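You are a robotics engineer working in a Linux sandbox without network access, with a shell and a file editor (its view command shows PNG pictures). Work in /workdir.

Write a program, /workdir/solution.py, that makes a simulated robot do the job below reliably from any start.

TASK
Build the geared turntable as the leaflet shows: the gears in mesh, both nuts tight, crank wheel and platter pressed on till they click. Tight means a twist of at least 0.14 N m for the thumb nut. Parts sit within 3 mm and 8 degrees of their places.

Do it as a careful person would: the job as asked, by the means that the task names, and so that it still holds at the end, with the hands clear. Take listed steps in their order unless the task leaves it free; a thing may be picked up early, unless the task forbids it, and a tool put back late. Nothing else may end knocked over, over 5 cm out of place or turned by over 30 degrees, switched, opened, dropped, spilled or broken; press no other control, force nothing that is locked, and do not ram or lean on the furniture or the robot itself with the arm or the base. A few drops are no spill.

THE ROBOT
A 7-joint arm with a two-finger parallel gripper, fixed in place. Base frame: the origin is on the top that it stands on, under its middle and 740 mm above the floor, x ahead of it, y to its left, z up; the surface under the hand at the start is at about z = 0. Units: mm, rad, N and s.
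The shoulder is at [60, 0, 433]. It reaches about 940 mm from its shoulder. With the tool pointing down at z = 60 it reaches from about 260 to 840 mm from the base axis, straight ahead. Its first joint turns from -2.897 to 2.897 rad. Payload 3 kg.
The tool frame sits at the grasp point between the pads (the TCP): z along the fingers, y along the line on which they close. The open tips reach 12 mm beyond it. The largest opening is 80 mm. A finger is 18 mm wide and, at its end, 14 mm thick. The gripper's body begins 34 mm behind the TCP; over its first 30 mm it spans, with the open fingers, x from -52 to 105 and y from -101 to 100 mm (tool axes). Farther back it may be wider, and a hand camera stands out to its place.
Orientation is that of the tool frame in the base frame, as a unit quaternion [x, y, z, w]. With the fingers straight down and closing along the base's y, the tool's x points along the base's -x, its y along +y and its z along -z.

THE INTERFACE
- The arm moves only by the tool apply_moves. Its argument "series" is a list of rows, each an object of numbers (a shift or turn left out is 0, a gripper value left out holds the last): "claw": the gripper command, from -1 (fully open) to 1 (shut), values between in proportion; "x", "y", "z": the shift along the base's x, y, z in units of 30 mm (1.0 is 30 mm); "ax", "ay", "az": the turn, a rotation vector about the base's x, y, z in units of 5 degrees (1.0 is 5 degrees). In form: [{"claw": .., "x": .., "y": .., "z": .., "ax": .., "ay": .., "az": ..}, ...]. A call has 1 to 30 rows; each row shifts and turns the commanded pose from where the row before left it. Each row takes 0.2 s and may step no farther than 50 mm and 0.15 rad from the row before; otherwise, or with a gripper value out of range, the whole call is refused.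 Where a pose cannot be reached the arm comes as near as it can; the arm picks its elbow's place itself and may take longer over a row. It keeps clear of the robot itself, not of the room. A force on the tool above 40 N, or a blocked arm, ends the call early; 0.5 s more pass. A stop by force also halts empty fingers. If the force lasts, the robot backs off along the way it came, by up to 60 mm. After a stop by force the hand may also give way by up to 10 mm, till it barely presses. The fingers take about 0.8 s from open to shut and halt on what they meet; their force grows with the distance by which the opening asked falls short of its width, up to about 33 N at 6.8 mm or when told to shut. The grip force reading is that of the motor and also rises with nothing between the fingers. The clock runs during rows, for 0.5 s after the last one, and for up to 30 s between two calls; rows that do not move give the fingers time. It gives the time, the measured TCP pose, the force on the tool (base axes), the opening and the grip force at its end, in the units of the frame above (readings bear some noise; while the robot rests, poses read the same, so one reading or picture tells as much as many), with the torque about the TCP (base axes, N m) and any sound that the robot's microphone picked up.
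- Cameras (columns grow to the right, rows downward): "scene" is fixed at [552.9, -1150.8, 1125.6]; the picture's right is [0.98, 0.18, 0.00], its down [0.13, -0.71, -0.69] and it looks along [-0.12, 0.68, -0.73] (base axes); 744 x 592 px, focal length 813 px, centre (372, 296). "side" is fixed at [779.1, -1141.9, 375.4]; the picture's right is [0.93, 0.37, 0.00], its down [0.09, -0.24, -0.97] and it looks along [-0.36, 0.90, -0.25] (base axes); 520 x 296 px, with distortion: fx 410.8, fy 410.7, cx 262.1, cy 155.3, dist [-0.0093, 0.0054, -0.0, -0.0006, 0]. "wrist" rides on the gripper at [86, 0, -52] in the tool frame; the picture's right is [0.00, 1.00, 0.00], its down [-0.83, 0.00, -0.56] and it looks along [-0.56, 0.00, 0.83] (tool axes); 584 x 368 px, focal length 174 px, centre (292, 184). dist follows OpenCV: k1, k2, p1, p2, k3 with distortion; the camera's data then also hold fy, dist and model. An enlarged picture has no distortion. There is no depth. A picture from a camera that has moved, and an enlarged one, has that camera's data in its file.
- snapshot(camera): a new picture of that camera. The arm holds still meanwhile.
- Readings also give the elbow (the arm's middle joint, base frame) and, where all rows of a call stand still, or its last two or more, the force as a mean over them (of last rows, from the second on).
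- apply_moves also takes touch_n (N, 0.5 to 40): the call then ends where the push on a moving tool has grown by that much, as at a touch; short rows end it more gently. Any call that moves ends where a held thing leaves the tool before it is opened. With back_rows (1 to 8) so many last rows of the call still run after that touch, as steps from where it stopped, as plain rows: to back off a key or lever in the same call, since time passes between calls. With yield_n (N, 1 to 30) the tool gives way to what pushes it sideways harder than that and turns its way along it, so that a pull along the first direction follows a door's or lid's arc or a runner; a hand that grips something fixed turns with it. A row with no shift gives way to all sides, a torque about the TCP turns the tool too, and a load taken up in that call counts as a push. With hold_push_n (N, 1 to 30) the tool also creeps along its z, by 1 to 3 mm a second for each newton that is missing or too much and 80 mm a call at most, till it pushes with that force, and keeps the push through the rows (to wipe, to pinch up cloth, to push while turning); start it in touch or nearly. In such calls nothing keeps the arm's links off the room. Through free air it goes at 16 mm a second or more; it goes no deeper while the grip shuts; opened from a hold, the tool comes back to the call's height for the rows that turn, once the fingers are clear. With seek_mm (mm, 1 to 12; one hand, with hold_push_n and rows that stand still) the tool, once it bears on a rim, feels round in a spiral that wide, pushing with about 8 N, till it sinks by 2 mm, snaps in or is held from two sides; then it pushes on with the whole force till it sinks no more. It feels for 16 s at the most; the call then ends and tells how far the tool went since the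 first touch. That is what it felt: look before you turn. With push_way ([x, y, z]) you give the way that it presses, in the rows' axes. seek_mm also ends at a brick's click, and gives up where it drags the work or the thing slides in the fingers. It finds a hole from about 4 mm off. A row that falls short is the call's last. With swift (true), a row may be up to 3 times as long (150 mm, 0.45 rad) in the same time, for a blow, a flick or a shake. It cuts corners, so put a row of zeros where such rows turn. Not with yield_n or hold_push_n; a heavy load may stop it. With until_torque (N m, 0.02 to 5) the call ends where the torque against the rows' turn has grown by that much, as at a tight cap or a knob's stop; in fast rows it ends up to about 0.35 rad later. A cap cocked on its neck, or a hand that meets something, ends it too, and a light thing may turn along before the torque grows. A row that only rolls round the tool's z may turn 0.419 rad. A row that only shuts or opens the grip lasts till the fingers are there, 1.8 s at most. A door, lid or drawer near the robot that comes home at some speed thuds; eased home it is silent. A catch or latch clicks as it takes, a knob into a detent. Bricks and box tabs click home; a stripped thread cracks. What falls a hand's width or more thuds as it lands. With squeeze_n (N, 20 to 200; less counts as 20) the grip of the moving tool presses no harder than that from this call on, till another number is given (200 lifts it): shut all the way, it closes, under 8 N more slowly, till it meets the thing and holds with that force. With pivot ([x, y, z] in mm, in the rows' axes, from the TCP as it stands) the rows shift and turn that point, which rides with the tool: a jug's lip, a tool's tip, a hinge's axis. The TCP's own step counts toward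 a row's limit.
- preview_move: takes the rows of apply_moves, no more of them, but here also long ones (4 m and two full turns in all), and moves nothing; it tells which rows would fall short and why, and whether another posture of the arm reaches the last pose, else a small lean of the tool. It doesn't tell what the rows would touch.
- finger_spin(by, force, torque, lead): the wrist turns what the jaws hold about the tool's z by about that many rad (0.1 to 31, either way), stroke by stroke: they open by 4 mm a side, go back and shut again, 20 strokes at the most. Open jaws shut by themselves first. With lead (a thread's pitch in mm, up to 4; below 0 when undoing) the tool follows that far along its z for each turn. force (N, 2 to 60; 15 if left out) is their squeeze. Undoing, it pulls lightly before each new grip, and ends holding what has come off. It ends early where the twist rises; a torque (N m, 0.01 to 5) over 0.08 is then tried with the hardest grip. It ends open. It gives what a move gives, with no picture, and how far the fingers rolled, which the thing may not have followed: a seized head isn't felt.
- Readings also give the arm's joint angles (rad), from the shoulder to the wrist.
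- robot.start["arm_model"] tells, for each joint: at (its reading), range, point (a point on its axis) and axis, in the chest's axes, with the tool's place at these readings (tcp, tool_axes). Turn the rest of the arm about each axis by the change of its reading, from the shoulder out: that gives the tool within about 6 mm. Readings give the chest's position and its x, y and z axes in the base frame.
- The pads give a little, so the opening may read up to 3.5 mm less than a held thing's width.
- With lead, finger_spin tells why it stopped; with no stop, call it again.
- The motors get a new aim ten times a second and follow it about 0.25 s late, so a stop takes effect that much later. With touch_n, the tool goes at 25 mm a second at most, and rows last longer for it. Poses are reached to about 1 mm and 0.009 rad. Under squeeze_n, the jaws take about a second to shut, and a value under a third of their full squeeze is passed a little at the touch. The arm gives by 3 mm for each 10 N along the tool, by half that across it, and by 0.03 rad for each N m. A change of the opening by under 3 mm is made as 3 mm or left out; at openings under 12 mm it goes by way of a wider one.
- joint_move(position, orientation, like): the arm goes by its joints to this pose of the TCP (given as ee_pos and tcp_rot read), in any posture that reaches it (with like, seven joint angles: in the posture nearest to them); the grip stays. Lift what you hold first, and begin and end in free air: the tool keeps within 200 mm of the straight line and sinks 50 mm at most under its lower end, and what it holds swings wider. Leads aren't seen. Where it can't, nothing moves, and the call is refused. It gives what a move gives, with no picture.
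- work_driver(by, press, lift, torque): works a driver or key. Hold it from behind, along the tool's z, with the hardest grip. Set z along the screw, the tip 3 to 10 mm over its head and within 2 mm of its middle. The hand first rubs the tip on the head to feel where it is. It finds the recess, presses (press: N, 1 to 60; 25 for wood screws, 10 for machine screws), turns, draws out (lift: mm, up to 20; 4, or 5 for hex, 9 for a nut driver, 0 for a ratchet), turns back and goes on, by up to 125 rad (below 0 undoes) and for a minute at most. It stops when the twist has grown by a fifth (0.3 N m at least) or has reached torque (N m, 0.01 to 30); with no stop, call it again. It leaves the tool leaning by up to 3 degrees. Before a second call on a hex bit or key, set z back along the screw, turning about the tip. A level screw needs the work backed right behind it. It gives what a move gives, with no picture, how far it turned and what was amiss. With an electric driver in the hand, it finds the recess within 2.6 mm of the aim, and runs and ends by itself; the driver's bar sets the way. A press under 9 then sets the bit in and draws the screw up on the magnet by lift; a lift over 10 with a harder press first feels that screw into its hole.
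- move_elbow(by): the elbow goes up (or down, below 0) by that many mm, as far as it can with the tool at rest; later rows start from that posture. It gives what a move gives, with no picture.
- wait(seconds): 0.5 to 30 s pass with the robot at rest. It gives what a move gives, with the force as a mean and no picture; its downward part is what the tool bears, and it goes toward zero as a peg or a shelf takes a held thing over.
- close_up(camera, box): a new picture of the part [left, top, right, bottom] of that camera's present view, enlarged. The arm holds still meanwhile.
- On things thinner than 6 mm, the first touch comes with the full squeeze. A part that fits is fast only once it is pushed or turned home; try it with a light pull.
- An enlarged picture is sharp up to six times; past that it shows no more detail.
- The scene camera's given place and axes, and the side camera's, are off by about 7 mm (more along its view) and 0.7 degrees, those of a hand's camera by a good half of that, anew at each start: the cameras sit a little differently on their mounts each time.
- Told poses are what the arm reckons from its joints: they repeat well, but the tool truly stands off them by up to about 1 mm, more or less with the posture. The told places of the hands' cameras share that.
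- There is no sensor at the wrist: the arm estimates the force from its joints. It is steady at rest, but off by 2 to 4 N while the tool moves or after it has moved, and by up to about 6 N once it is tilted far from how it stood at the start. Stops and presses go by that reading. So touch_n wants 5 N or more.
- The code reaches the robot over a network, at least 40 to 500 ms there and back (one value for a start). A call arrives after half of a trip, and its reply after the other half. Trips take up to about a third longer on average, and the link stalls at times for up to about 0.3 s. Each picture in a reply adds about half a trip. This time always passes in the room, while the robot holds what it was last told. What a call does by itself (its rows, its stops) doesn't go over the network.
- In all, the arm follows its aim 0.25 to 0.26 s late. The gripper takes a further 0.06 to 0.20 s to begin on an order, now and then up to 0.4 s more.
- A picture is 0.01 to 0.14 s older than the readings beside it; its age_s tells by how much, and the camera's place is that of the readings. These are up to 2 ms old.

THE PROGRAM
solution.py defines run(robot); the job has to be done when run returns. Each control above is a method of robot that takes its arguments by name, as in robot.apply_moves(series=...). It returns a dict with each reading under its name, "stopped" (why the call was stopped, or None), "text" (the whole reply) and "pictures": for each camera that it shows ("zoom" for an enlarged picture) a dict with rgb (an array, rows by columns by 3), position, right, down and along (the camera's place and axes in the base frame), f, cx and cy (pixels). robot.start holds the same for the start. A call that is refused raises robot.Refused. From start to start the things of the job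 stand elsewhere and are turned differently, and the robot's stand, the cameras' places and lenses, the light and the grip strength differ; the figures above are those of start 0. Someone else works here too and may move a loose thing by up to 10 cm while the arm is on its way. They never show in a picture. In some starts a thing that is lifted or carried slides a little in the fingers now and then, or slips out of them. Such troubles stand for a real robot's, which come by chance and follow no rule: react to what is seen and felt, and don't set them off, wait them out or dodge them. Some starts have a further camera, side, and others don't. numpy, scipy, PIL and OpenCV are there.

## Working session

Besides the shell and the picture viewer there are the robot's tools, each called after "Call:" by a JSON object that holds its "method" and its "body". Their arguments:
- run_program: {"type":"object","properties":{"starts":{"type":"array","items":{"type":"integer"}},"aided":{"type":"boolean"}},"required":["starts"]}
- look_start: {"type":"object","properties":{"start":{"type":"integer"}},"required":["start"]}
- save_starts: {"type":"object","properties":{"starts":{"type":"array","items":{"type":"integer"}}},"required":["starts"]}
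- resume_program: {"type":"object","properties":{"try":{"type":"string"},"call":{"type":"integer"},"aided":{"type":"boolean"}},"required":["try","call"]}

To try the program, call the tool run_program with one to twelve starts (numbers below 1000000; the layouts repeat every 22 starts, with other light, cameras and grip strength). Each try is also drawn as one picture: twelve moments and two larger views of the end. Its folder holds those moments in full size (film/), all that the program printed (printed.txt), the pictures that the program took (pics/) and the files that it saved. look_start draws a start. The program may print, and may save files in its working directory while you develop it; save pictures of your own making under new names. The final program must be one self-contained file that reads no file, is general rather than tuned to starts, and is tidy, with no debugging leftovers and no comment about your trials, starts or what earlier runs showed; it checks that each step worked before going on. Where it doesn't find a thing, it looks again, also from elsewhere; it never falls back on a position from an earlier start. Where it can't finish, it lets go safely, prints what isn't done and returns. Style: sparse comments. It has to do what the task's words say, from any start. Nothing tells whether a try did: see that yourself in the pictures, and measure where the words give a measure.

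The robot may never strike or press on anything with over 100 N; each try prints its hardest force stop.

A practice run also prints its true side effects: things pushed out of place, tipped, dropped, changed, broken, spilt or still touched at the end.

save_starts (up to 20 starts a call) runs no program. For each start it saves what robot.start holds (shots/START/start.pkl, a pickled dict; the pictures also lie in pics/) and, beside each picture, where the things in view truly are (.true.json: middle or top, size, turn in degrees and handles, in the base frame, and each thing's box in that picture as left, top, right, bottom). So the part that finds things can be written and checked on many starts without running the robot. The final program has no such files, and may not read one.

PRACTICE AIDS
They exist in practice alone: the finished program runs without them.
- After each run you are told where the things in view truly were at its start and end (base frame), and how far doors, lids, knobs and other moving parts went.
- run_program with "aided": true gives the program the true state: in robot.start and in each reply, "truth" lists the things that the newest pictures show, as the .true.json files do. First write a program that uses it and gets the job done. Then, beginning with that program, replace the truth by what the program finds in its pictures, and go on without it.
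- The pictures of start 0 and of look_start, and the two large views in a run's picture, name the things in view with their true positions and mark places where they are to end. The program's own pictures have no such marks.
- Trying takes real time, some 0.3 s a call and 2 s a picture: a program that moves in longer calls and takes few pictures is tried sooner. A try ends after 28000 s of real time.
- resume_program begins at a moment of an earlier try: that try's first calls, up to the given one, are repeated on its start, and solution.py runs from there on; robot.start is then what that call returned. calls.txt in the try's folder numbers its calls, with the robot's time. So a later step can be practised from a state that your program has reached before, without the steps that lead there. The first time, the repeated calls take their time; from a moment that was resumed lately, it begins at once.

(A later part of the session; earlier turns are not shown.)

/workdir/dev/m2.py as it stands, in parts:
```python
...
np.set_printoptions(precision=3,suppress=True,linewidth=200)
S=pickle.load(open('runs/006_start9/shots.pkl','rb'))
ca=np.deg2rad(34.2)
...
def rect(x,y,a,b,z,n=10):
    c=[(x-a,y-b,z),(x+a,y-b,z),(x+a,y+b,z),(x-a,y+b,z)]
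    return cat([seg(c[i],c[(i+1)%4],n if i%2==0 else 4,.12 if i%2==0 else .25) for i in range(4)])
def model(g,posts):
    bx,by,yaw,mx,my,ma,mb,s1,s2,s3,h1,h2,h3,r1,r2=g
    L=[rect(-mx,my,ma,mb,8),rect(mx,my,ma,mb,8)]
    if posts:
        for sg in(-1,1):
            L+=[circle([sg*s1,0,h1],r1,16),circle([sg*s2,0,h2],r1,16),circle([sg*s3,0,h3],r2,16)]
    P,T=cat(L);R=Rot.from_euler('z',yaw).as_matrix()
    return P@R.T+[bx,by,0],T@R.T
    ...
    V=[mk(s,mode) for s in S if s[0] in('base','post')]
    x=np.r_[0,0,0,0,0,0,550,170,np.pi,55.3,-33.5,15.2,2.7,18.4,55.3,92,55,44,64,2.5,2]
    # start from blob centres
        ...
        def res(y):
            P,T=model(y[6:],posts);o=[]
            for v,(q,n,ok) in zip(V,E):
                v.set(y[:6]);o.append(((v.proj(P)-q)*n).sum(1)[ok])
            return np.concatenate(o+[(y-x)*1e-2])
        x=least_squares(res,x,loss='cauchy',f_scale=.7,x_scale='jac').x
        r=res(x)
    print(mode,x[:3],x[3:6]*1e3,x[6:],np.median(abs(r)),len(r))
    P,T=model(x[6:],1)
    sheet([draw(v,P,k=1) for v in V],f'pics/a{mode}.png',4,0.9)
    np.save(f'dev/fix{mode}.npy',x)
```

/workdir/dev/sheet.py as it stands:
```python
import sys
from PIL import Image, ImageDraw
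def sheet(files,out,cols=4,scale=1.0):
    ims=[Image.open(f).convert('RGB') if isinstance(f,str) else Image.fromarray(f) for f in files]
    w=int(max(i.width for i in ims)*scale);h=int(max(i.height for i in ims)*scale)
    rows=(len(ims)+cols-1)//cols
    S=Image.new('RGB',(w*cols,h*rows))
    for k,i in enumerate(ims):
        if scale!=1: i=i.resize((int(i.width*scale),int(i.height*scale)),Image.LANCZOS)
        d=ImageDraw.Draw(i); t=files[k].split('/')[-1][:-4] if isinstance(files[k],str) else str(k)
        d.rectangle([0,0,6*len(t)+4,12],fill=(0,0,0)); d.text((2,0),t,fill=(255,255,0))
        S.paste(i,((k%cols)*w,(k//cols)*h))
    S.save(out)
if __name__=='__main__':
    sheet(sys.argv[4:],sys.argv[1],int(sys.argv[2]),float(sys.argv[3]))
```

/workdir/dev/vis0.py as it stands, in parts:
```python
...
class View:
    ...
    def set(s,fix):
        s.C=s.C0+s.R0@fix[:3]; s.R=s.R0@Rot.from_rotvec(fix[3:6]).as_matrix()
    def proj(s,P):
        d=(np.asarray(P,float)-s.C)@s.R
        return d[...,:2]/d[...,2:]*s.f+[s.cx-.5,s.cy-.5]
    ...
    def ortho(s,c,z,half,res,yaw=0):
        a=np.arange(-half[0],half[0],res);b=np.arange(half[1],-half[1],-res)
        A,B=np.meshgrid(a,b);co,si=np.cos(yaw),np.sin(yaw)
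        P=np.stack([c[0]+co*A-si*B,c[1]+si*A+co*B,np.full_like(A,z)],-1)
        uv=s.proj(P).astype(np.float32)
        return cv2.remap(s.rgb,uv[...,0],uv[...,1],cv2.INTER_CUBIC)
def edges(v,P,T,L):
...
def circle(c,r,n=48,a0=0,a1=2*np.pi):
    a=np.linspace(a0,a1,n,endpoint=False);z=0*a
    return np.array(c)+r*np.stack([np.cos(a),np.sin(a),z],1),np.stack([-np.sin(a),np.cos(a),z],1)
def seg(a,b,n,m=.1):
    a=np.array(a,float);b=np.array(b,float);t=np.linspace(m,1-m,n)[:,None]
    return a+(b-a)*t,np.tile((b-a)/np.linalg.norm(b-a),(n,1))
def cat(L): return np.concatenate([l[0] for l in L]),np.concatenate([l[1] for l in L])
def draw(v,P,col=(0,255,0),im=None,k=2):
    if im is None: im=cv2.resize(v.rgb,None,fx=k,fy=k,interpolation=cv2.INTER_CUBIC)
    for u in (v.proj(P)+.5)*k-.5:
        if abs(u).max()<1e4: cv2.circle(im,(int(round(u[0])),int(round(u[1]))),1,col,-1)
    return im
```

Call:
{"method": "run_program", "body": {"starts": [9], "aided": true}}

```text
start 9: the program ran to its end; ended at 48 s after 75 calls; force stops 0; side effects: none; picture: runs/007_start9/film.png
truly, at the start (base frame, mm): thrust bearing middle [284.0, 242.0, 4.0], turned 8.0 degrees; bridge pillar middle [198.0, 178.0, 18.0], turned -99.0 degrees; thrust bearing middle [402.0, 139.0, 4.0], turned -89.0 degrees; bridge pillar middle [639.0, 249.0, 18.0], turned -175.0 degrees; short spacer middle [260.0, 75.0, 8.0], turned -173.0 degrees; long spacer middle [251.0, 113.0, 13.0], turned 26.0 degrees; drive gear middle [673.0, 94.0, 24.0], turned 121.0 degrees; double gear middle [746.0, 166.0, 9.0], turned 10.0 degrees; double gear middle [611.0, 385.0, 9.0], turned 159.0 degrees; platter gear middle [804.0, 290.0, 15.0], turned 159.0 degrees; gear bridge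 middle [498.0, 56.0, 15.0], turned 179.0 degrees; thumb nut middle [333.0, 185.0, 6.0], turned 11.0 degrees; thumb nut middle [244.0, 389.0, 6.0], turned 54.0 degrees; crank wheel middle [856.0, 10.0, 20.0], turned 97.0 degrees; platter middle [403.0, 337.0, 10.0], turned -12.0 degrees; turntable base middle [550.0, 170.0, 32.0], turned 180.0 degrees
truly, at the end (base frame, mm): thrust bearing middle [284.0, 242.0, 4.0], turned 8.0 degrees; bridge pillar middle [198.0, 178.0, 18.0], turned -99.0 degrees; thrust bearing middle [402.0, 139.0, 4.0], turned -89.0 degrees; bridge pillar middle [639.0, 249.0, 18.0], turned -175.0 degrees; short spacer middle [260.0, 75.0, 8.0], turned -173.0 degrees; long spacer middle [251.0, 113.0, 13.0], turned 26.0 degrees; drive gear middle [673.0, 94.0, 24.0], turned 121.0 degrees; double gear middle [746.0, 166.0, 9.0], turned 10.0 degrees; double gear middle [611.0, 385.0, 9.0], turned 159.0 degrees; platter gear middle [804.0, 290.0, 15.0], turned 159.0 degrees; gear bridge middle [498.0, 56.0, 15.0], turned 179.0 degrees; thumb nut middle [333.0, 185.0, 6.0], turned 11.0 degrees; thumb nut middle [244.0, 389.0, 6.0], turned 54.0 degrees; crank wheel middle [856.0, 10.0, 20.0], turned 97.0 degrees; platter middle [403.0, 337.0, 10.0], turned -12.0 degrees; parts rest middle [498.0, 56.0, 6.0], turned 179.0 degrees
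```

```bash
cd /workdir; python3 - <<'E'
s=open('dev/m2.py').read()
s=s.replace("S=pickle.load(open('runs/006_start9/shots.pkl','rb'))","S=pickle.load(open('runs/007_start9/shots.pkl','rb'))")
s=s.replace("x=np.r_[0,0,0,0,0,0,550,170,np.pi,55.3,-33.5,15.2,2.7,18.4,55.3,92,55,44,64,2.5,2]","x=np.r_[0,0,0,0,0,0,550,170,np.pi,55.3,-33.5,15.2,2.7,18.4,55.3,92,55,44,64,2.5,2,8]")
s=s.replace("h3,r1,r2=g","h3,r1,r2,zp=g").replace("rect(-mx,my,ma,mb,8),rect(mx,my,ma,mb,8)","rect(-mx,my,ma,mb,zp),rect(mx,my,ma,mb,zp)")
s=s.replace("(y-x)*1e-2]","(y-x)*1e-1,[(y[10]+33.5)*(0 if posts else 100)]]")
s=s.replace("sheet([draw(v,P,k=1) for v in V],f'pics/a{mode}.png',4,0.9)","sheet([draw(v,P,k=1) for v in V[::4]],f'pics/a{mode}.png',4,0.7)")
s=s.replace("        r=res(x)\n","        r=res(x);print(it,x[:3],x[6:],np.median(abs(r)))\n")
open('dev/m2.py','w').write(s)
E
python3 dev/m2.py
```

```text
[  0.285  -0.277   0.684  -0.003   0.006   0.005 550.063 170.387] 0.9314025171173339
0 [0.328 1.431 0.768] [550.009 170.231   3.141  54.802 -33.5    15.002   2.544  18.4    55.3    92.     55.     44.     64.      2.5     2.      9.882] 0.2800664481511628
1 [0.308 1.59  0.774] [549.995 170.207   3.141  54.77  -33.5    14.997   2.535  18.4    55.3    92.     55.     44.     64.      2.5     2.     10.02 ] 0.28434608030047126
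2 [0.28  1.247 0.647] [550.022 169.302   3.141  54.815 -34.466  15.013   2.564  18.243  54.806  92.827  54.959  42.881  63.614   2.439   1.915   9.944] 0.6000791823834571
3 [0.319 1.05  0.721] [550.003 169.231   3.141  54.827 -34.523  15.012   2.544  18.262  54.811  92.886  54.722  42.695  63.521   2.52    1.983   9.809] 0.4226756378114101
4 [0.329 1.049 0.729] [550.002 169.218   3.141  54.841 -34.526  15.018   2.528  18.269  54.819  92.888  54.679  42.675  63.51    2.513   1.984   9.765] 0.3828693843803962
5 [0.337 1.032 0.743] [549.997 169.219   3.141  54.83  -34.516  15.013   2.527  18.268  54.808  92.888  54.666  42.681  63.498   2.511   1.988   9.785] 0.37621887609507243
6 [0.306 1.036 0.733] [549.999 169.214   3.141  54.834 -34.517  15.021   2.528  18.268  54.815  92.861  54.674  42.677  63.533   2.506   1.981   9.792] 0.34694830086866985
7 [0.303 1.039 0.734] [550.002 169.21    3.141  54.836 -34.52   15.023   2.529  18.272  54.826  92.864  54.676  42.664  63.534   2.504   1.98    9.796] 0.35349157920690194
0 [0.303 1.039 0.734] [0.959 5.553 5.953] [550.002 169.21    3.141  54.836 -34.52   15.023   2.529  18.272  54.826  92.864  54.676  42.664  63.534   2.504   1.98    9.796] 0.35349157920690194 2362
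[  0.555  -0.279   0.881  -0.003   0.005   0.002 549.829 171.044] 1.0687777809208212
0 [0.476 1.062 0.958] [549.872 170.946   3.142  54.749 -33.5    14.991   2.548  18.4    55.3    92.     55.     44.     64.      2.5     2.      9.966] 0.3457210467772601
1 [0.409 0.916 0.917] [549.883 170.954   3.142  54.744 -33.5    14.988   2.529  18.4    55.3    92.     55.     44.     64.      2.5     2.      9.998] 0.3222542793418395
2 [0.325 0.933 0.865] [549.89  170.036   3.143  54.812 -34.489  15.      2.569  18.252  54.749  92.817  54.684  42.727  63.449   2.42    1.918   9.754] 0.626558042315591
3 [0.31  0.868 0.861] [549.877 169.973   3.144  54.817 -34.521  15.009   2.55   18.245  54.781  92.842  54.702  42.706  63.471   2.513   1.969   9.717] 0.46995924495555325
4 [0.316 0.815 0.882] [549.874 169.963   3.143  54.811 -34.513  15.016   2.54   18.246  54.778  92.834  54.683  42.692  63.449   2.508   1.969   9.719] 0.4330214026053666
5 [0.316 0.786 0.899] [549.872 169.967   3.143  54.795 -34.513  15.013   2.539  18.25   54.777  92.826  54.646  42.671  63.438   2.5     1.969   9.735] 0.40277516020639265
6 [0.335 0.767 0.892] [549.866 169.969   3.143  54.792 -34.525  15.016   2.542  18.246  54.782  92.838  54.624  42.644  63.432   2.493   1.96    9.734] 0.35386664178773575
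7 [0.342 0.721 0.901] [549.861 169.973   3.143  54.777 -34.523  15.017   2.539  18.247  54.78   92.831  54.607  42.637  63.425   2.492   1.963   9.753] 0.3540012543319685
1 [0.342 0.721 0.901] [-0.46   5.897  2.924] [549.861 169.973   3.143  54.777 -34.523  15.017   2.539  18.247  54.78   92.831  54.607  42.637  63.425   2.492   1.963   9.753] 0.3540012543319685 2305
```

View /workdir/pics/a0.png

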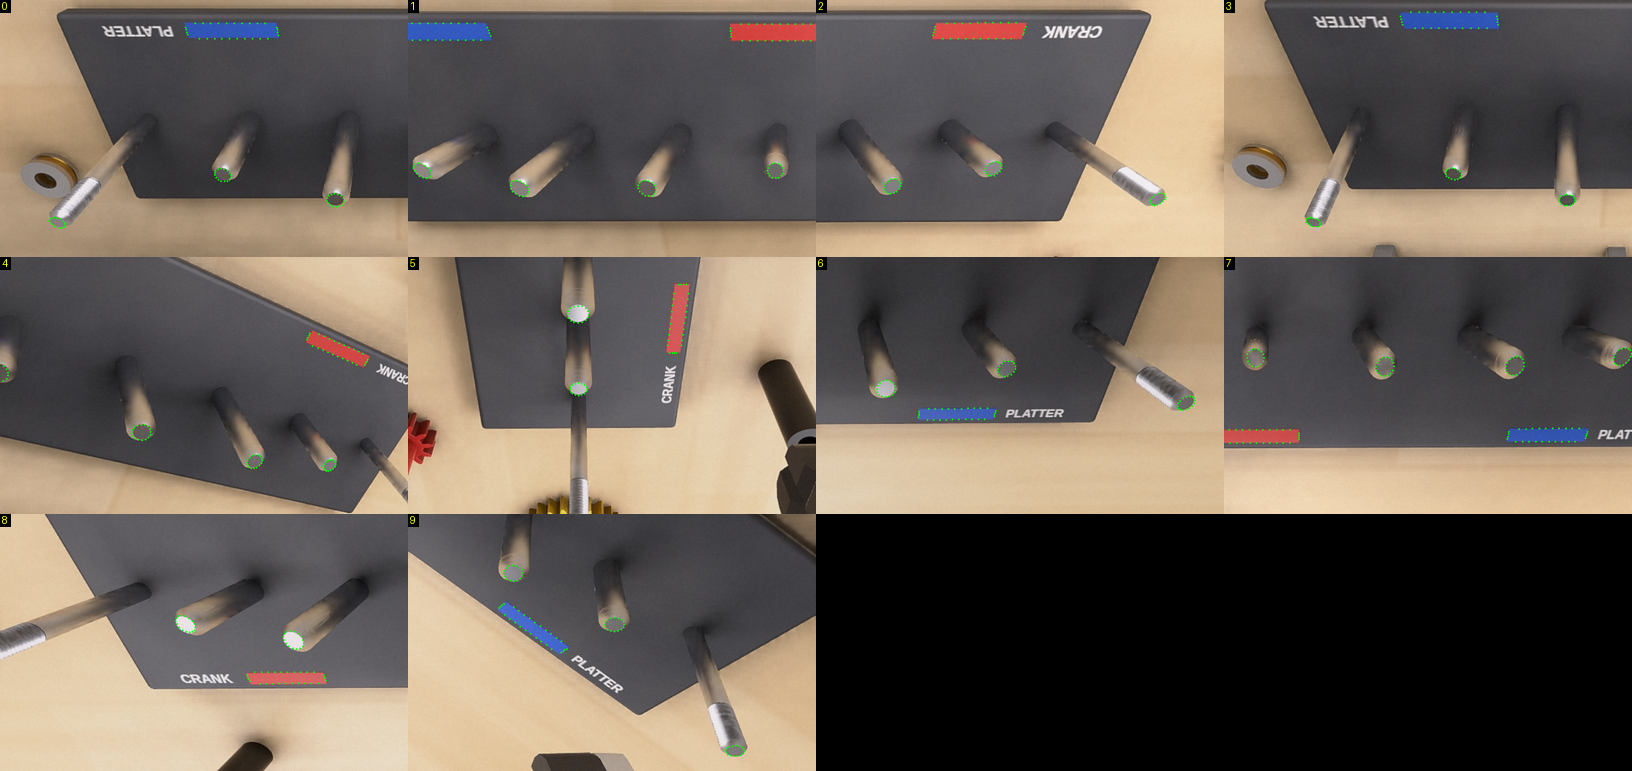

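```bash
cd /workdir; cat > dev/m3.py <<'E'
import sys; sys.path.insert(0,'dev')
from vis0 import *
from sheet import sheet
np.set_printoptions(precision=2,suppress=True,linewidth=200)
S=pickle.load(open('runs/006_start9/shots.pkl','rb'))+pickle.load(open('runs/007_start9/shots.pkl','rb'))[-6:]
ca=np.deg2rad(34.2)
M0=np.array([[0,-np.cos(ca),-np.sin(ca)],[1,0,0],[0,-np.sin(ca),np.cos(ca)]])
fix=np.load('dev/fix1.npy')[:6]
def mk(s):
    v=View(s[4])
    R=Rot.from_quat(s[3]).as_matrix(); v.R0=R@M0; v.C0=np.array(s[2])+R@[86.3,0,-52]; v.set(fix)
    return v
def fit(V,model,x,Ls=(10,8,5,3,2),pr=0.05):
    x=np.array(x,float);x0=x.copy()
    for L in Ls:
        P,T=model(x);E=[edges(v,P,T,L) for v in V]
        def res(y):
            P,T=model(y)
            return np.concatenate([((v.proj(P)-q)*n).sum(1)[ok] for v,(q,n,ok) in zip(V,E)]+[(y-x0)*pr])
        x=least_squares(res,x,loss='cauchy',f_scale=.7).x
    return x,np.median(abs(res(x)))
if __name__=='__main__':
    ims=[]
    for name,z,ro,ri in [('thrust bearing',7,9.5,4.2),('thumb nut',11,10,3.3),('bridge pillar',35,7,3.3),('long spacer',25,7,4.2),('short spacer',16,7,4.2),('platter',20,28.5,26)]:
        ss=[s for s in S if s[0]==name];V=[mk(s) for s in ss]
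        m=lambda x:cat([circle(x[:3],x[3]),circle(x[:3],x[4])])
        x,e=fit(V,m,[ss[0][1][0],ss[0][1][1],z,ro,ri],pr=np.array([.05,.05,1,.05,.05]));print(name,x,e)
    for name,zs in [('double gear',(8,17)),('drive gear',(8,36,47)),('platter gear',(8,18,29)),('crank wheel',(20,40)),('platter',(20,)),('thumb nut',(11,))]:
        s=[s for s in S if s[0]==name][0];v=mk(s)
        for z in zs:
            im=v.ortho(s[1],z,[30,30],.15)
            for r in range(5,31,5): cv2.circle(im,(200,200),int(r/.15),(0,255,0),1)
            ims.append(im)
    sheet(ims,'pics/a.png',4)
    ss=[s for s in S if s[0]=='bridge'];V=[mk(s) for s in ss]
    def m(x):
        L=[circle([sg*a,0,0],r,24) for sg in(-1,1) for a,r in zip(x[4:7],x[7:10])]+[seg([-100,sg*x[10],0],[100,sg*x[10],0],30) for sg in(-1,1)]
        P,T=cat(L);R=Rot.from_euler('z',x[3]).as_matrix();return P@R.T+x[:3],T@R.T
    print(fit(V,m,[498,56,18,-.017,18.25,54.75,92.75,4.4,7.2,3.4,13]))
E
python3 dev/m3.py
```

```text
thrust bearing [403.05 139.04   5.93   9.57   4.21] 0.3355242857436159
thumb nut [332.47 184.7   10.78   9.53   3.29] 0.15552127272338145
bridge pillar [639.16 248.91  34.82   6.98   3.3 ] 0.08978796743822137
long spacer [251.38 112.86  24.7    7.     4.2 ] 0.3611443801670612
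short spacer [259.33  74.98  16.     7.01   4.18] 0.05580095726994986
platter [403.28 337.25  19.62  28.44  25.96] 0.3266482481655675
(array([497.99,  56.93,  18.2 ,  -0.02,  18.22,  54.66,  92.57,   4.52,   7.6 ,   3.53,  12.97]), np.float64(0.35104212837644355))
```

View /workdir/pics/a.png

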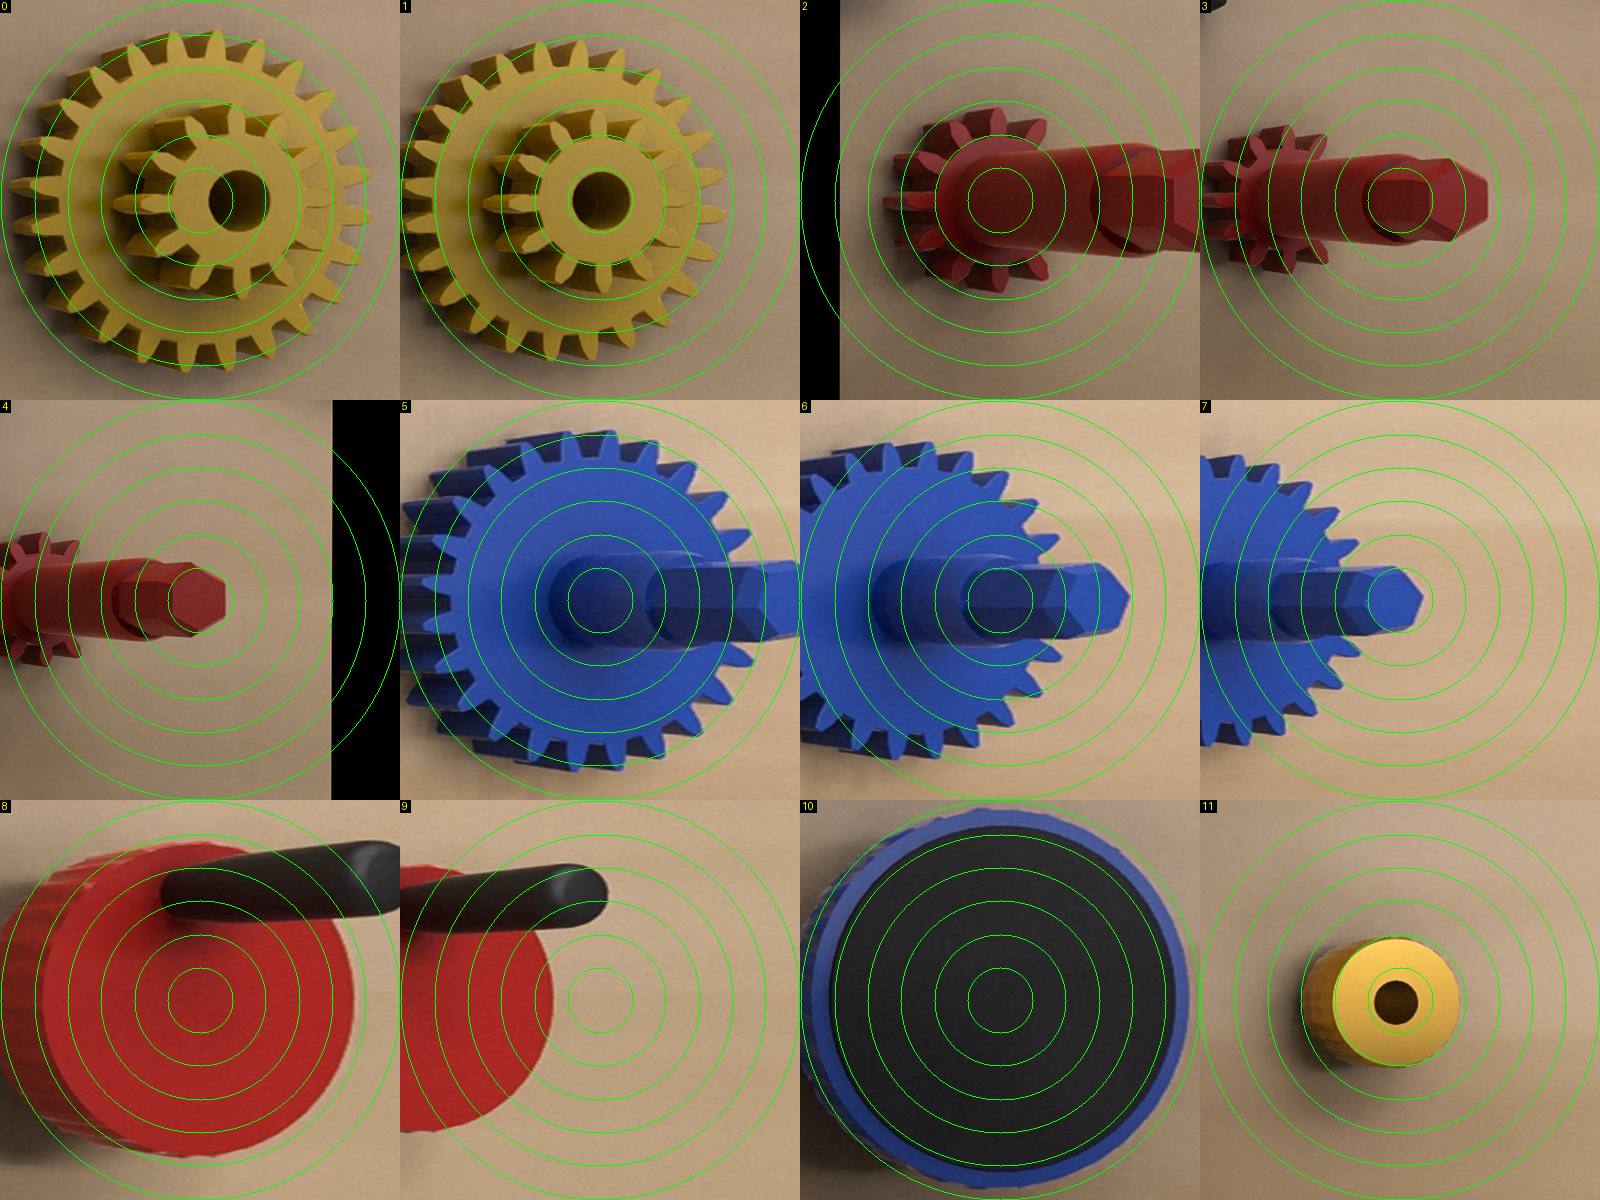

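```bash
cd /workdir; cat > solution.py <<'E'
import numpy as np, time, pickle
from scipy.spatial.transform import Rotation as Rot
DOWN=Rot.from_quat([0,1,0,0])
def run(robot):
    def ori(az,lean,yaw): return Rot.from_euler('z',az,degrees=True)*Rot.from_euler('y',-lean,degrees=True)*Rot.from_euler('z',yaw,degrees=True)*DOWN
    def pos(az,r,z): return np.array([60+r*np.cos(np.radians(az)),r*np.sin(np.radians(az)),z])
    for az in (30,0):
      for yaw in (0,90,180):
        p0=pos(az,450,150);R0=ori(az,0,yaw)
        r=robot.joint_move(position=list(p0),orientation=list(R0.as_quat()))
        print('az',az,'yaw',yaw,r['joint angles'])
        for lean in ((0,10,20,30,40,50,-10,-20,-30) if az else (0,-10,-20,-30)):
            def ok(rad):
                rv=(ori(az,lean,yaw)*R0.inv()).as_rotvec()/np.radians(5);d=(pos(az,rad,80)-p0)/30
                r=robot.preview_move(series=[dict(x=d[0],y=d[1],z=d[2],ax=rv[0],ay=rv[1],az=rv[2]),dict(z=-65/30)])
                return 'every row' in r['text'],r['text']
            out=[]
            for lo,hi in ([(700,890)] if lean>=0 and az else [])+([(300,110)] if lean<=0 else []):
                t=''
                for k in range(6):
                    m=(lo+hi)/2;g,tx=ok(m)
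                    if g: lo=m
                    else: hi=m;t=tx
                out.append((round(lo),t[18:120]))
            print('   ',lean,out)
    def ap(tag,rows,**k):
        r=robot.apply_moves(series=rows,**k); print(tag,r['stopped'],r['text'].split('joint angles')[0].replace('\n',' | ')); return r
    robot.joint_move(position=[520,300,40],orientation=[0,1,0,0])
    ap('close',[{'claw':0.7}])
    ap('touch',[{'z':-0.2}]*8,touch_n=6)
    ap('still',[{}]*3)
    ap('up',[{'z':0.1}]+[{}]*2)
    ap('up',[{'z':0.1}]+[{}]*2)
    ap('touch',[{'z':-0.03}]*20,touch_n=5)
    ap('still',[{}]*3)
    ap('up',[{'z':0.2}]+[{}]*2)
    ap('dn',[{'z':-0.1}]*3+[{}]*2)
    ap('dn',[{'z':-0.1}]+[{}]*2)
    ap('up',[{'z':1}]+[{}]*2)
    robot.close_up(camera='scene',box=[400,20,640,220])
    robot.close_up(camera='side',box=[0,0,520,296])
    robot.close_up(camera='scene',box=[470,270,600,370])
E
```

```text
(no output)
```

Call:
{"method": "run_program", "body": {"starts": [9], "aided": true}}

```text
start 9: the program ran to its end; ended at 52 s after 273 calls; force stops 2, the hardest at 51 N; side effects: none; picture: runs/008_start9/film.png
truly, at the start (base frame, mm): thrust bearing middle [284.0, 242.0, 4.0], turned 8.0 degrees; bridge pillar middle [198.0, 178.0, 18.0], turned -99.0 degrees; thrust bearing middle [402.0, 139.0, 4.0], turned -89.0 degrees; bridge pillar middle [639.0, 249.0, 18.0], turned -175.0 degrees; short spacer middle [260.0, 75.0, 8.0], turned -173.0 degrees; long spacer middle [251.0, 113.0, 13.0], turned 26.0 degrees; drive gear middle [673.0, 94.0, 24.0], turned 121.0 degrees; double gear middle [746.0, 166.0, 9.0], turned 10.0 degrees; double gear middle [611.0, 385.0, 9.0], turned 159.0 degrees; platter gear middle [804.0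, 290.0, 15.0], turned 159.0 degrees; gear bridge middle [498.0, 56.0, 15.0], turned 179.0 degrees; thumb nut middle [333.0, 185.0, 6.0], turned 11.0 degrees; thumb nut middle [244.0, 389.0, 6.0], turned 54.0 degrees; crank wheel middle [856.0, 10.0, 20.0], turned 97.0 degrees; platter middle [403.0, 337.0, 10.0], turned -12.0 degrees; turntable base middle [550.0, 170.0, 32.0], turned 180.0 degrees
truly, at the end (base frame, mm): thrust bearing middle [284.0, 242.0, 4.0], turned 8.0 degrees; bridge pillar middle [198.0, 178.0, 18.0], turned -99.0 degrees; thrust bearing middle [402.0, 139.0, 4.0], turned -89.0 degrees; bridge pillar middle [639.0, 249.0, 18.0], turned -175.0 degrees; short spacer middle [260.0, 75.0, 8.0], turned -173.0 degrees; long spacer middle [251.0, 113.0, 13.0], turned 26.0 degrees; drive gear middle [673.0, 94.0, 24.0], turned 121.0 degrees; double gear middle [746.0, 166.0, 9.0], turned 10.0 degrees; double gear middle [611.0, 385.0, 9.0], turned 159.0 degrees; platter gear middle [804.0, 290.0, 15.0], turned 159.0 degrees; gear bridge middle [498.0, 56.0, 15.0], turned 179.0 degrees; thumb nut middle [333.0, 185.0, 6.0], turned 11.0 degrees; thumb nut middle [244.0, 389.0, 6.0], turned 54.0 degrees; crank wheel middle [856.0, 10.0, 20.0], turned 97.0 degrees; platter middle [403.0, 337.0, 10.0], turned -12.0 degrees; turntable base middle [550.0, 170.0, 32.0], turned 180.0 degrees
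ssed its limit at 40 N (the readings are from after the stop); the commanded pose is now the measured one time: 38.7 | ee_pos: [472.9, 143.0, 46.2] | tcp_rot: [0.799, -0.58, -0.15, 0.051] | wrist_force: [1.8, -0.2, -0.1] | torque: [0.07, 0.33, -0.09] | gripper_width: 11.5 | grasp_force: 0.0 | 
still None time: 39.9 | ee_pos: [472.8, 142.9, 46.0] | tcp_rot: [0.799, -0.58, -0.151, 0.052] | wrist_force: [1.7, -0.2, 0.2] | mean force: [1.67, -0.26, 0.26] | torque: [0.04, 0.27, -0.09] | gripper_width: 11.5 | grasp_force: 0.0 | 
up None time: 41.1 | ee_pos: [472.6, 142.9, 48.9] | tcp_rot: [0.799, -0.58, -0.151, 0.052] | wrist_force: [1.1, -0.6, -1.6] | mean force: [1.08, -0.56, -1.42] | torque: [0.07, 0.27, -0.09] | gripper_width: 11.5 | grasp_force: 0.1 | 
up None time: 42.2 | ee_pos: [472.7, 143.0, 51.9] | tcp_rot: [0.799, -0.58, -0.151, 0.052] | wrist_force: [0.1, -0.1, -2.1] | mean force: [0.1, -0.02, -1.99] | torque: [0.07, 0.15, 0.09] | gripper_width: 11.5 | grasp_force: 0.1 | 
touch stopped in row 10: the force on the tool changed by as much as was asked; the commanded pose now lies on the row's line, as far along as the tool got time: 44.9 | ee_pos: [473.5, 142.7, 45.1] | tcp_rot: [0.799, -0.58, -0.149, 0.049] | wrist_force: [1.6, -1.3, -0.8] | torque: [-0.04, 0.16, 0.06] | gripper_width: 11.5 | grasp_force: 0.1 | 
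still None time: 46.1 | ee_pos: [473.2, 143.4, 45.7] | tcp_rot: [0.798, -0.581, -0.15, 0.052] | wrist_force: [1.9, -2.6, 0.4] | mean force: [1.66, -2.32, 0.39] | torque: [0.03, 0.08, -0.07] | gripper_width: 11.5 | grasp_force: 0.0 | 
up None time: 47.3 | ee_pos: [472.7, 143.5, 50.5] | tcp_rot: [0.799, -0.58, -0.151, 0.054] | wrist_force: [0.6, -1.3, -1.5] | mean force: [0.68, -1.23, -1.26] | torque: [0.32, 0.35, -0.08] | gripper_width: 11.5 | grasp_force: 0.1 | 
dn None time: 48.8 | ee_pos: [473.4, 143.2, 44.3] | tcp_rot: [0.8, -0.581, -0.146, 0.046] | wrist_force: [1.3, -0.5, 4.3] | mean force: [0.6, -0.8, 4.27] | torque: [0.09, 0.02, 0.07] | gripper_width: 11.5 | grasp_force: 0.0 | 
dn None time: 50.0 | ee_pos: [473.7, 143.2, 42.7] | tcp_rot: [0.801, -0.58, -0.141, 0.04] | wrist_force: [-2.7, -2.7, 10.4] | mean force: [-2.97, -2.85, 10.62] | torque: [0.31, -0.79, -0.04] | gripper_width: 11.5 | grasp_force: 0.0 | 
up None time: 51.2 | ee_pos: [473.0, 143.5, 68.8] | tcp_rot: [0.799, -0.58, -0.151, 0.054] | wrist_force: [1.7, -0.9, -0.4] | mean force: [1.34, -0.91, -0.12] | torque: [0.03, 0.26, 0.08] | gripper_width: 11.5 | grasp_force: 0.1 |
```

```bash
cd /workdir; cat runs/008_start9/printed.txt; python3 dev/sheet.py pics/a.png 3 0.8 runs/008_start9/pics/*zoom.png
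```

```text
az 30 yaw 0 [0.295, 0.337, 0.187, 2.539, -0.222, 0.278, 0.154]
    0 [(777, 'row 2 (row 2: the arm is stretched; short by 11.0 mm and 0.0 rad; no clear posture reaches the last po'), (220, "row 2 (row 2: the arm would meet the robot's body; short by 19.0 mm and 0.0 rad; no clear posture reac")]
    10 [(807, 'row 2 (row 2: the arm is stretched; short by 12.0 mm and 0.0 rad; no clear posture reaches the last po')]
    20 [(828, 'row 2 (row 2: the arm is stretched; short by 7.0 mm and 0.0 rad; no clear posture reaches the last pos')]
    30 [(842, 'row 2 (row 2: the arm is stretched; short by 9.0 mm and 0.0 rad; no clear posture reaches the last pos')]
    40 [(848, 'row 2 (row 2: joint 2 at its end (1 is at the shoulder); short by 9.0 mm and 0.0 rad; no clear posture')]
    50 [(840, 'row 2 (row 2: joint 2 at its end (1 is at the shoulder); short by 5.0 mm and 0.0 rad; no clear posture')]
    -10 [(205, "row 2 (row 2: the arm would meet the robot's body; short by 22.0 mm and 0.0 rad; no clear posture reac")]
    -20 [(184, "row 2 (row 2: the arm would meet the robot's body; short by 64.0 mm and 0.0 rad; no clear posture reac")]
    -30 [(166, "row 2 (row 2: the arm would meet the robot's body; short by 54.0 mm and 0.0 rad; another posture of th")]
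az 30 yaw 90 [-0.667, 0.717, 1.028, 2.44, -1.192, 0.649, -0.766]
    0 [(777, 'row 2 (row 2: the arm is stretched; short by 11.0 mm and 0.0 rad; no clear posture reaches the last po'), (211, "row 2 (row 2: the arm would meet the robot's body; short by 65.0 mm and 0.0 rad; no clear posture reac")]
    10 [(807, 'row 2 (row 2: the arm is stretched; short by 17.0 mm and 0.0 rad; no clear posture reaches the last po')]
    20 [(828, 'row 2 (row 2: the arm is stretched; short by 10.0 mm and 0.0 rad; no clear posture reaches the last po')]
    30 [(842, 'row 2 (row 2: joint 2 at its end (1 is at the shoulder); short by 15.0 mm and 0.0 rad; no clear postur')]
    40 [(848, 'row 2 (row 2: joint 2 at its end (1 is at the shoulder); short by 16.0 mm and 0.0 rad; no clear postur')]
    50 [(840, 'row 2 (row 2: joint 2 at its end (1 is at the shoulder); short by 18.0 mm and 0.0 rad; no clear postur')]
    -10 [(202, "row 2 (row 2: the arm would meet the robot's body; short by 28.0 mm and 0.0 rad; no clear posture reac")]
    -20 [(190, "row 2 (row 2: the arm would meet the robot's body; short by 15.0 mm and 0.0 rad; no clear posture reac")]
    -30 [(175, "row 2 (row 2: the arm would meet the robot's body; short by 11.0 mm and 0.0 rad; no clear posture reac")]
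az 30 yaw 180 [-0.717, 0.784, 1.077, 2.431, -1.248, 0.712, -2.311]
    0 [(777, 'row 2 (row 2: the arm is stretched; short by 11.0 mm and 0.0 rad; no clear posture reaches the last po'), (181, "row 2 (row 2: the arm would meet the robot's body; short by 9.0 mm and 0.0 rad; another posture of the")]
    10 [(807, 'row 2 (row 2: the arm is stretched; short by 17.0 mm and 0.0 rad; no clear posture reaches the last po')]
    20 [(828, 'row 2 (row 2: the arm is stretched; short by 10.0 mm and 0.0 rad; no clear posture reaches the last po')]
    30 [(842, 'row 2 (row 2: joint 2 at its end (1 is at the shoulder); short by 15.0 mm and 0.0 rad; no clear postur')]
    40 [(848, 'row 2 (row 2: joint 2 at its end (1 is at the shoulder); short by 16.0 mm and 0.0 rad; no clear postur')]
    50 [(840, 'row 2 (row 2: joint 2 at its end (1 is at the shoulder); short by 18.0 mm and 0.0 rad; no clear postur')]
    -10 [(169, "row 2 (row 2: the arm would meet the robot's body; short by 39.0 mm and 0.0 rad; no clear posture reac")]
    -20 [(160, "row 2 (row 2: the arm would meet the robot's body; short by 47.0 mm and 0.0 rad; no clear posture reac")]
    -30 [(152, "row 2 (row 2: the arm would meet the robot's body; short by 50.0 mm and 0.0 rad; another posture of th")]
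az 0 yaw 0 [-0.271, 0.34, 0.22, 2.536, -0.265, 0.283, 0.194]
    0 [(208, "row 1 (row 1: the arm would meet the robot's body; short by 5.0 mm and 0.0 rad; another posture of the")]
    -10 [(199, "row 2 (row 2: the arm would meet the robot's body; short by 22.0 mm and 0.0 rad; another posture of th")]
    -20 [(181, "row 2 (row 2: the arm would meet the robot's body; short by 62.0 mm and 0.0 rad; another posture of th")]
    -30 [(163, "row 2 (row 2: the arm would meet the robot's body; short by 61.0 mm and 0.0 rad; another posture of th")]
az 0 yaw 90 [-1.134, 0.658, 0.976, 2.445, -1.127, 0.595, -0.798]
    0 [(205, "row 1, 2 (row 1: the arm would meet the robot's body; short by 4.0 mm and 0.0 rad; another posture of ")]
    -10 [(190, "row 1 (row 1: the arm would meet the robot's body; short by 4.0 mm and 0.0 rad; another posture of the")]
    -20 [(178, "row 1 (row 1: the arm would meet the robot's body; short by 6.0 mm and 0.0 rad; another posture of the")]
    -30 [(166, "row 1 (row 1: the arm would meet the robot's body; short by 6.0 mm and 0.017 rad; another posture of t")]
az 0 yaw 180 [-1.243, 0.787, 1.08, 2.429, -1.248, 0.717, -2.309]
    0 [(152, "row 1, 2 (row 1: the arm would meet the robot's body; short by 6.0 mm and 0.0 rad; another posture of ")]
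    -10 [(140, "row 1 (row 1: the arm would meet the robot's body; short by 4.0 mm and 0.0 rad; another posture of the")]
    -20 [(149, "row 2 (row 2: the arm would meet the robot's body; short by 64.0 mm and 0.0 rad; another posture of th")]
    -30 [(122, "row 1 (row 1: the arm would meet the robot's body; short by 3.0 mm and 0.0 rad; another posture of the")]
close None time: 37.5 | ee_pos: [473.1, 143.4, 55.0] | tcp_rot: [0.799, -0.58, -0.151, 0.052] | wrist_force: [1.4, -0.5, 0.3] | mean force: [1.7, -0.6, 0.38] | torque: [0.08, 0.24, 0.09] | gripper_width: 11.5 | grasp_force: 0.0 | 
touch stopped in row 3: the force on the tool passed its limit at 40 N (the readings are from after the stop); the commanded pose is now the measured one time: 38.7 | ee_pos: [472.9, 143.0, 46.2] | tcp_rot: [0.799, -0.58, -0.15, 0.051] | wrist_force: [1.8, -0.2, -0.1] | torque: [0.07, 0.33, -0.09] | gripper_width: 11.5 | grasp_force: 0.0 | 
still None time: 39.9 | ee_pos: [472.8, 142.9, 46.0] | tcp_rot: [0.799, -0.58, -0.151, 0.052] | wrist_force: [1.7, -0.2, 0.2] | mean force: [1.67, -0.26, 0.26] | torque: [0.04, 0.27, -0.09] | gripper_width: 11.5 | grasp_force: 0.0 | 
up None time: 41.1 | ee_pos: [472.6, 142.9, 48.9] | tcp_rot: [0.799, -0.58, -0.151, 0.052] | wrist_force: [1.1, -0.6, -1.6] | mean force: [1.08, -0.56, -1.42] | torque: [0.07, 0.27, -0.09] | gripper_width: 11.5 | grasp_force: 0.1 | 
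up None time: 42.2 | ee_pos: [472.7, 143.0, 51.9] | tcp_rot: [0.799, -0.58, -0.151, 0.052] | wrist_force: [0.1, -0.1, -2.1] | mean force: [0.1, -0.02, -1.99] | torque: [0.07, 0.15, 0.09] | gripper_width: 11.5 | grasp_force: 0.1 | 
touch stopped in row 10: the force on the tool changed by as much as was asked; the commanded pose now lies on the row's line, as far along as the tool got time: 44.9 | ee_pos: [473.5, 142.7, 45.1] | tcp_rot: [0.799, -0.58, -0.149, 0.049] | wrist_force: [1.6, -1.3, -0.8] | torque: [-0.04, 0.16, 0.06] | gripper_width: 11.5 | grasp_force: 0.1 | 
still None time: 46.1 | ee_pos: [473.2, 143.4, 45.7] | tcp_rot: [0.798, -0.581, -0.15, 0.052] | wrist_force: [1.9, -2.6, 0.4] | mean force: [1.66, -2.32, 0.39] | torque: [0.03, 0.08, -0.07] | gripper_width: 11.5 | grasp_force: 0.0 | 
up None time: 47.3 | ee_pos: [472.7, 143.5, 50.5] | tcp_rot: [0.799, -0.58, -0.151, 0.054] | wrist_force: [0.6, -1.3, -1.5] | mean force: [0.68, -1.23, -1.26] | torque: [0.32, 0.35, -0.08] | gripper_width: 11.5 | grasp_force: 0.1 | 
dn None time: 48.8 | ee_pos: [473.4, 143.2, 44.3] | tcp_rot: [0.8, -0.581, -0.146, 0.046] | wrist_force: [1.3, -0.5, 4.3] | mean force: [0.6, -0.8, 4.27] | torque: [0.09, 0.02, 0.07] | gripper_width: 11.5 | grasp_force: 0.0 | 
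dn None time: 50.0 | ee_pos: [473.7, 143.2, 42.7] | tcp_rot: [0.801, -0.58, -0.141, 0.04] | wrist_force: [-2.7, -2.7, 10.4] | mean force: [-2.97, -2.85, 10.62] | torque: [0.31, -0.79, -0.04] | gripper_width: 11.5 | grasp_force: 0.0 | 
up None time: 51.2 | ee_pos: [473.0, 143.5, 68.8] | tcp_rot: [0.799, -0.58, -0.151, 0.054] | wrist_force: [1.7, -0.9, -0.4] | mean force: [1.34, -0.91, -0.12] | torque: [0.03, 0.26, 0.08] | gripper_width: 11.5 | grasp_force: 0.1 | 
```

View /workdir/pics/a.png

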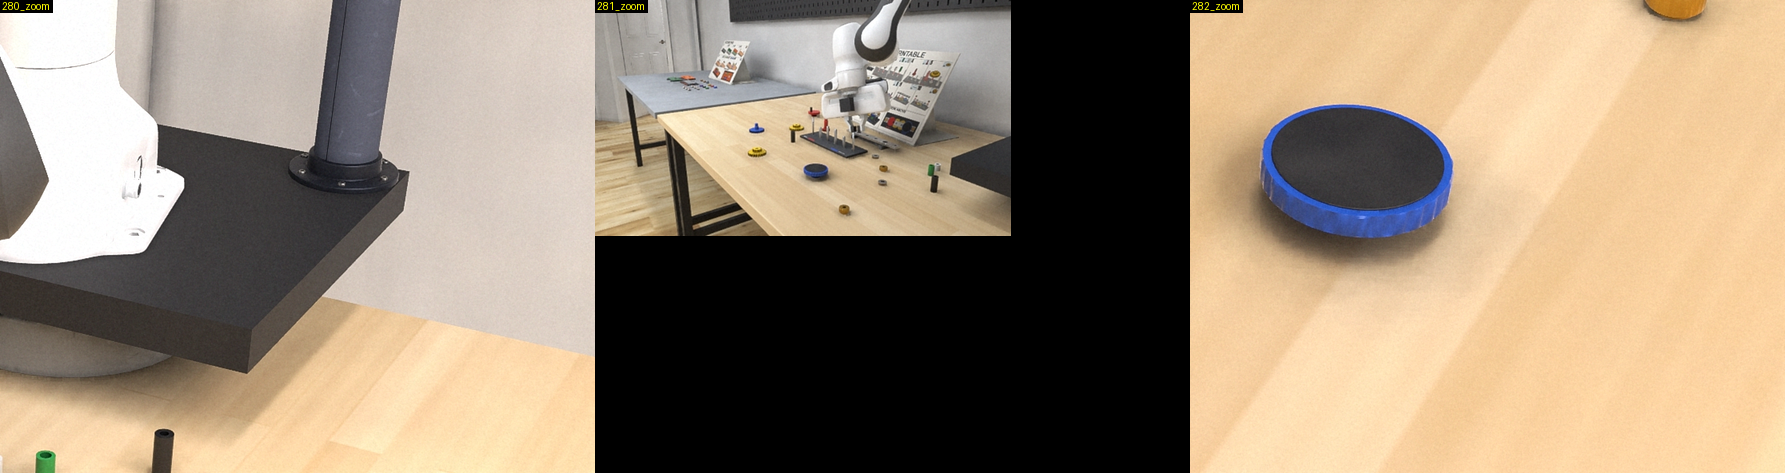

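```bash
mkdir -p /workdir/src; cd /workdir; cat > src/a_core.py <<'E'
"""Builds the geared turntable in the order of the leaflet. Units: mm, rad, N."""
import itertools
from dataclasses import dataclass

import cv2
import numpy as np
from scipy.optimize import least_squares
from scipy.spatial.transform import Rotation

PI = np.pi
DEG = PI / 180
UP = np.array([0.0, 0.0, 1.0])
FLIP = np.diag([1.0, -1.0, -1.0])
SHOULDER = np.array([60.0, 0.0, 433.0])
TIP = 12.0


class Trouble(Exception):
    """A step did not work."""


class Slipped(Trouble):
    """The held part has left the fingers."""


def norm(v, axis=None):
    return np.linalg.norm(v, axis=axis)


def unit(v):
    return np.asarray(v, float) / norm(v)


def wrap(angle, period=2 * PI):
    return (angle + period / 2) % period - period / 2


def turn(vector):
    return Rotation.from_rotvec(vector).as_matrix()


def turn_of(matrix):
    return Rotation.from_matrix(matrix).as_rotvec()


def about_z(angle):
    c, s = np.cos(angle), np.sin(angle)
    return np.array([[c, -s, 0], [s, c, 0], [0, 0, 1.0]])


def level(angle):
    return np.array([np.cos(angle), np.sin(angle), 0.0])


def bearing_of(v):
    return np.arctan2(v[1], v[0])


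def at_height(p, z):
    return np.array([p[0], p[1], z], float)


def swing(a, b):
    """The shortest turn from direction a to direction b."""
    axis = np.cross(a, b)
    s = norm(axis)
    if s < 1e-9:
        return np.zeros(3) if np.dot(a, b) > 0 else PI * unit(np.cross(a, [0.6, 0.8, 0.1]))
    return axis / s * np.arctan2(s, np.dot(a, b))


def azimuth(p):
    return bearing_of(p - SHOULDER)


def tool_axes(heading, lean=0.0):
    """Fingers down, camera side towards heading; a positive lean raises the camera side."""
    return about_z(heading) @ FLIP @ turn([0, lean, 0])


def split(R):
    tilt = swing(-UP, R[:, 2])
    return bearing_of(turn(-tilt) @ R[:, 0]), tilt


def wrist_roll(p, heading):
    """How far the wrist is rolled from where the camera faces the robot."""
    return wrap(heading - azimuth(p) - 225 * DEG) + 45 * DEG


@dataclass
class Pose:
    p: np.ndarray
    R: np.ndarray

    def __call__(self, points):
        return np.asarray(points, float) @ self.R.T + self.p

    def local(self, points):
        return (np.asarray(points, float) - self.p) @ self.R

    def __matmul__(self, other):
        return Pose(self(other.p), self.R @ other.R)

    def inverse(self):
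        return Pose(-self.p @ self.R, self.R.T)

    def shifted(self, by):
        return Pose(self.p + by, self.R)

    def raised_to(self, z):
        return Pose(at_height(self.p, z), self.R)

    @property
    def yaw(self):
        return bearing_of(self.R[:, 0])

    @property
    def tilt(self):
        return np.arccos(np.clip(self.R[2, 2], -1, 1))


def flat_pose(x, y, z, yaw):
    return Pose(np.array([x, y, z], float), about_z(yaw))


def between(a, b, shares):
    """Tool poses on the straight way from a to b, rolled the way round that the wrist allows."""
    (h0, t0), (h1, t1) = split(a.R), split(b.R)
    roll = wrap(h1 - h0)
    if abs(roll) > 25 * DEG:
        roll = azimuth(b.p) + wrist_roll(b.p, h1) - azimuth(a.p) - wrist_roll(a.p, h0)
        roll = wrap(h1 - h0 - roll) + roll
    return [Pose(a.p + s * (b.p - a.p), turn(t0 + s * (t1 - t0)) @ tool_axes(h0 + s * roll)) for s in shares]


class Arm:
    """Keeps track of the commanded and the measured pose."""

    def __init__(self, robot):
        self.robot = robot
        self.sounds = []
        self.read(robot.start)
        self.aim = self.pose

    def read(self, reply):
        self.reply = reply
        self.pose = Pose(np.array(reply["ee_pos"], float), Rotation.from_quat(reply["tcp_rot"]).as_matrix())
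        self.force = np.array(reply.get("mean force", reply["wrist_force"]), float)
        self.width = reply["gripper_width"]
        self.stopped = reply["stopped"]

    def call(self, name, **options):
        self.read(getattr(self.robot, name)(**options))
        return self.reply

    @staticmethod
    def row(a, b):
        step = np.r_[(b.p - a.p) / 30, turn_of(b.R @ a.R.T) / (5 * DEG)]
        return dict(zip(("x", "y", "z", "ax", "ay", "az"), step.round(5).tolist()))

    def follow(self, poses, rest=0, **options):
        """Runs through the poses, one a row. Returns False where the arm was stopped on the way."""
        poses = list(poses) + [poses[-1]] * rest
        for k in range(0, len(poses), 30):
            start, chunk = self.aim, poses[k:k + 30]
            self.call("apply_moves", series=[self.row(a, b) for a, b in zip([start] + chunk, chunk)], **options)
            self.aim = chunk[-1]
            if self.stopped or "hold_push_n" in options or "yield_n" in options:
                self.aim = self.pose
            if self.stopped and "on the row's line" in self.stopped and norm(chunk[-1].p - start.p) > 1e-6:
                way = unit(chunk[-1].p - start.p)
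                self.aim = Pose(start.p + way * ((self.pose.p - start.p) @ way), start.R)
            if self.stopped:
                return False
        return True

    def line(self, goal, speed=170.0, rest=0, **options):
        way = between(self.aim, goal, np.linspace(0, 1, 9))
        angle = sum(norm(turn_of(b.R @ a.R.T)) for a, b in zip(way, way[1:]))
        count = int(np.ceil(max(norm(goal.p - self.aim.p) / (0.2 * speed), angle / 0.14, 1)))
        steps = np.r_[0.4, np.ones(count - 1), 0.6, 0.2] if count > 1 and speed > 30 else np.ones(count)
        return self.follow(between(self.aim, goal, np.cumsum(steps) / steps.sum()), rest, **options)

    def settle(self, goal, within=0.35, tries=4):
        """Closes the loop on the measured pose."""
        for _ in range(tries):
            shift, twist = goal.p - self.pose.p, turn_of(goal.R @ self.pose.R.T)
            if norm(shift[:2]) < within and abs(shift[2]) < 2 * within and norm(twist) < 0.006:
                break
            if norm(shift) > 12 or norm(twist) > 0.12:
                raise Trouble("the arm does not get to its aim")
            gain = 1.0 if norm(shift) > 1.5 else 0.6
            self.follow([Pose(self.aim.p + gain * shift, turn(twist * 0.7) @ self.aim.R)], rest=2)
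        self.aim = goal

    def open_to(self, width):
        self.call("apply_moves", series=[{"claw": float(np.clip(1 - width / 40, -1, 1))}])

    def reaches(self, poses):
        rows = [self.row(a, b) for a, b in zip([self.aim] + poses, poses)]
        return "every row is in reach" in self.robot.preview_move(series=rows)["text"]
E
cat > dev/leaf.py <<'E'
import sys; sys.path.insert(0,'dev')
from vis0 import *
import json
from sheet import sheet
ims=[]
for s in (0,10,20,12):
    st=pickle.load(open(f'shots/{s}/start.pkl','rb'))
    T=json.load(open(f'shots/{s}/pics/000_scene.true.json'))['things']
    L=[t for t in T if t['name']=='leaflet'][0]
    v=View(st['pictures']['scene'])
    # correct the camera by the parts' truth
    yaw=np.radians(L['yaw']);R=Rot.from_euler('z',yaw).as_matrix()
    a,b=np.meshgrid(np.arange(-240,240,1.),np.arange(350,-40,-1.))
    ang=np.arctan2(265,186)
    P=np.stack([a,-96.5+b*np.cos(ang),b*np.sin(ang)],-1)@R.T+[L['centre'][0],L['centre'][1],0]
    uv=v.proj(P).astype(np.float32)
    ims.append(cv2.remap(v.rgb,uv[...,0],uv[...,1],cv2.INTER_CUBIC))
sheet(ims,'pics/a.png',4)
E
python3 dev/leaf.py
```

```text
(no output)
```

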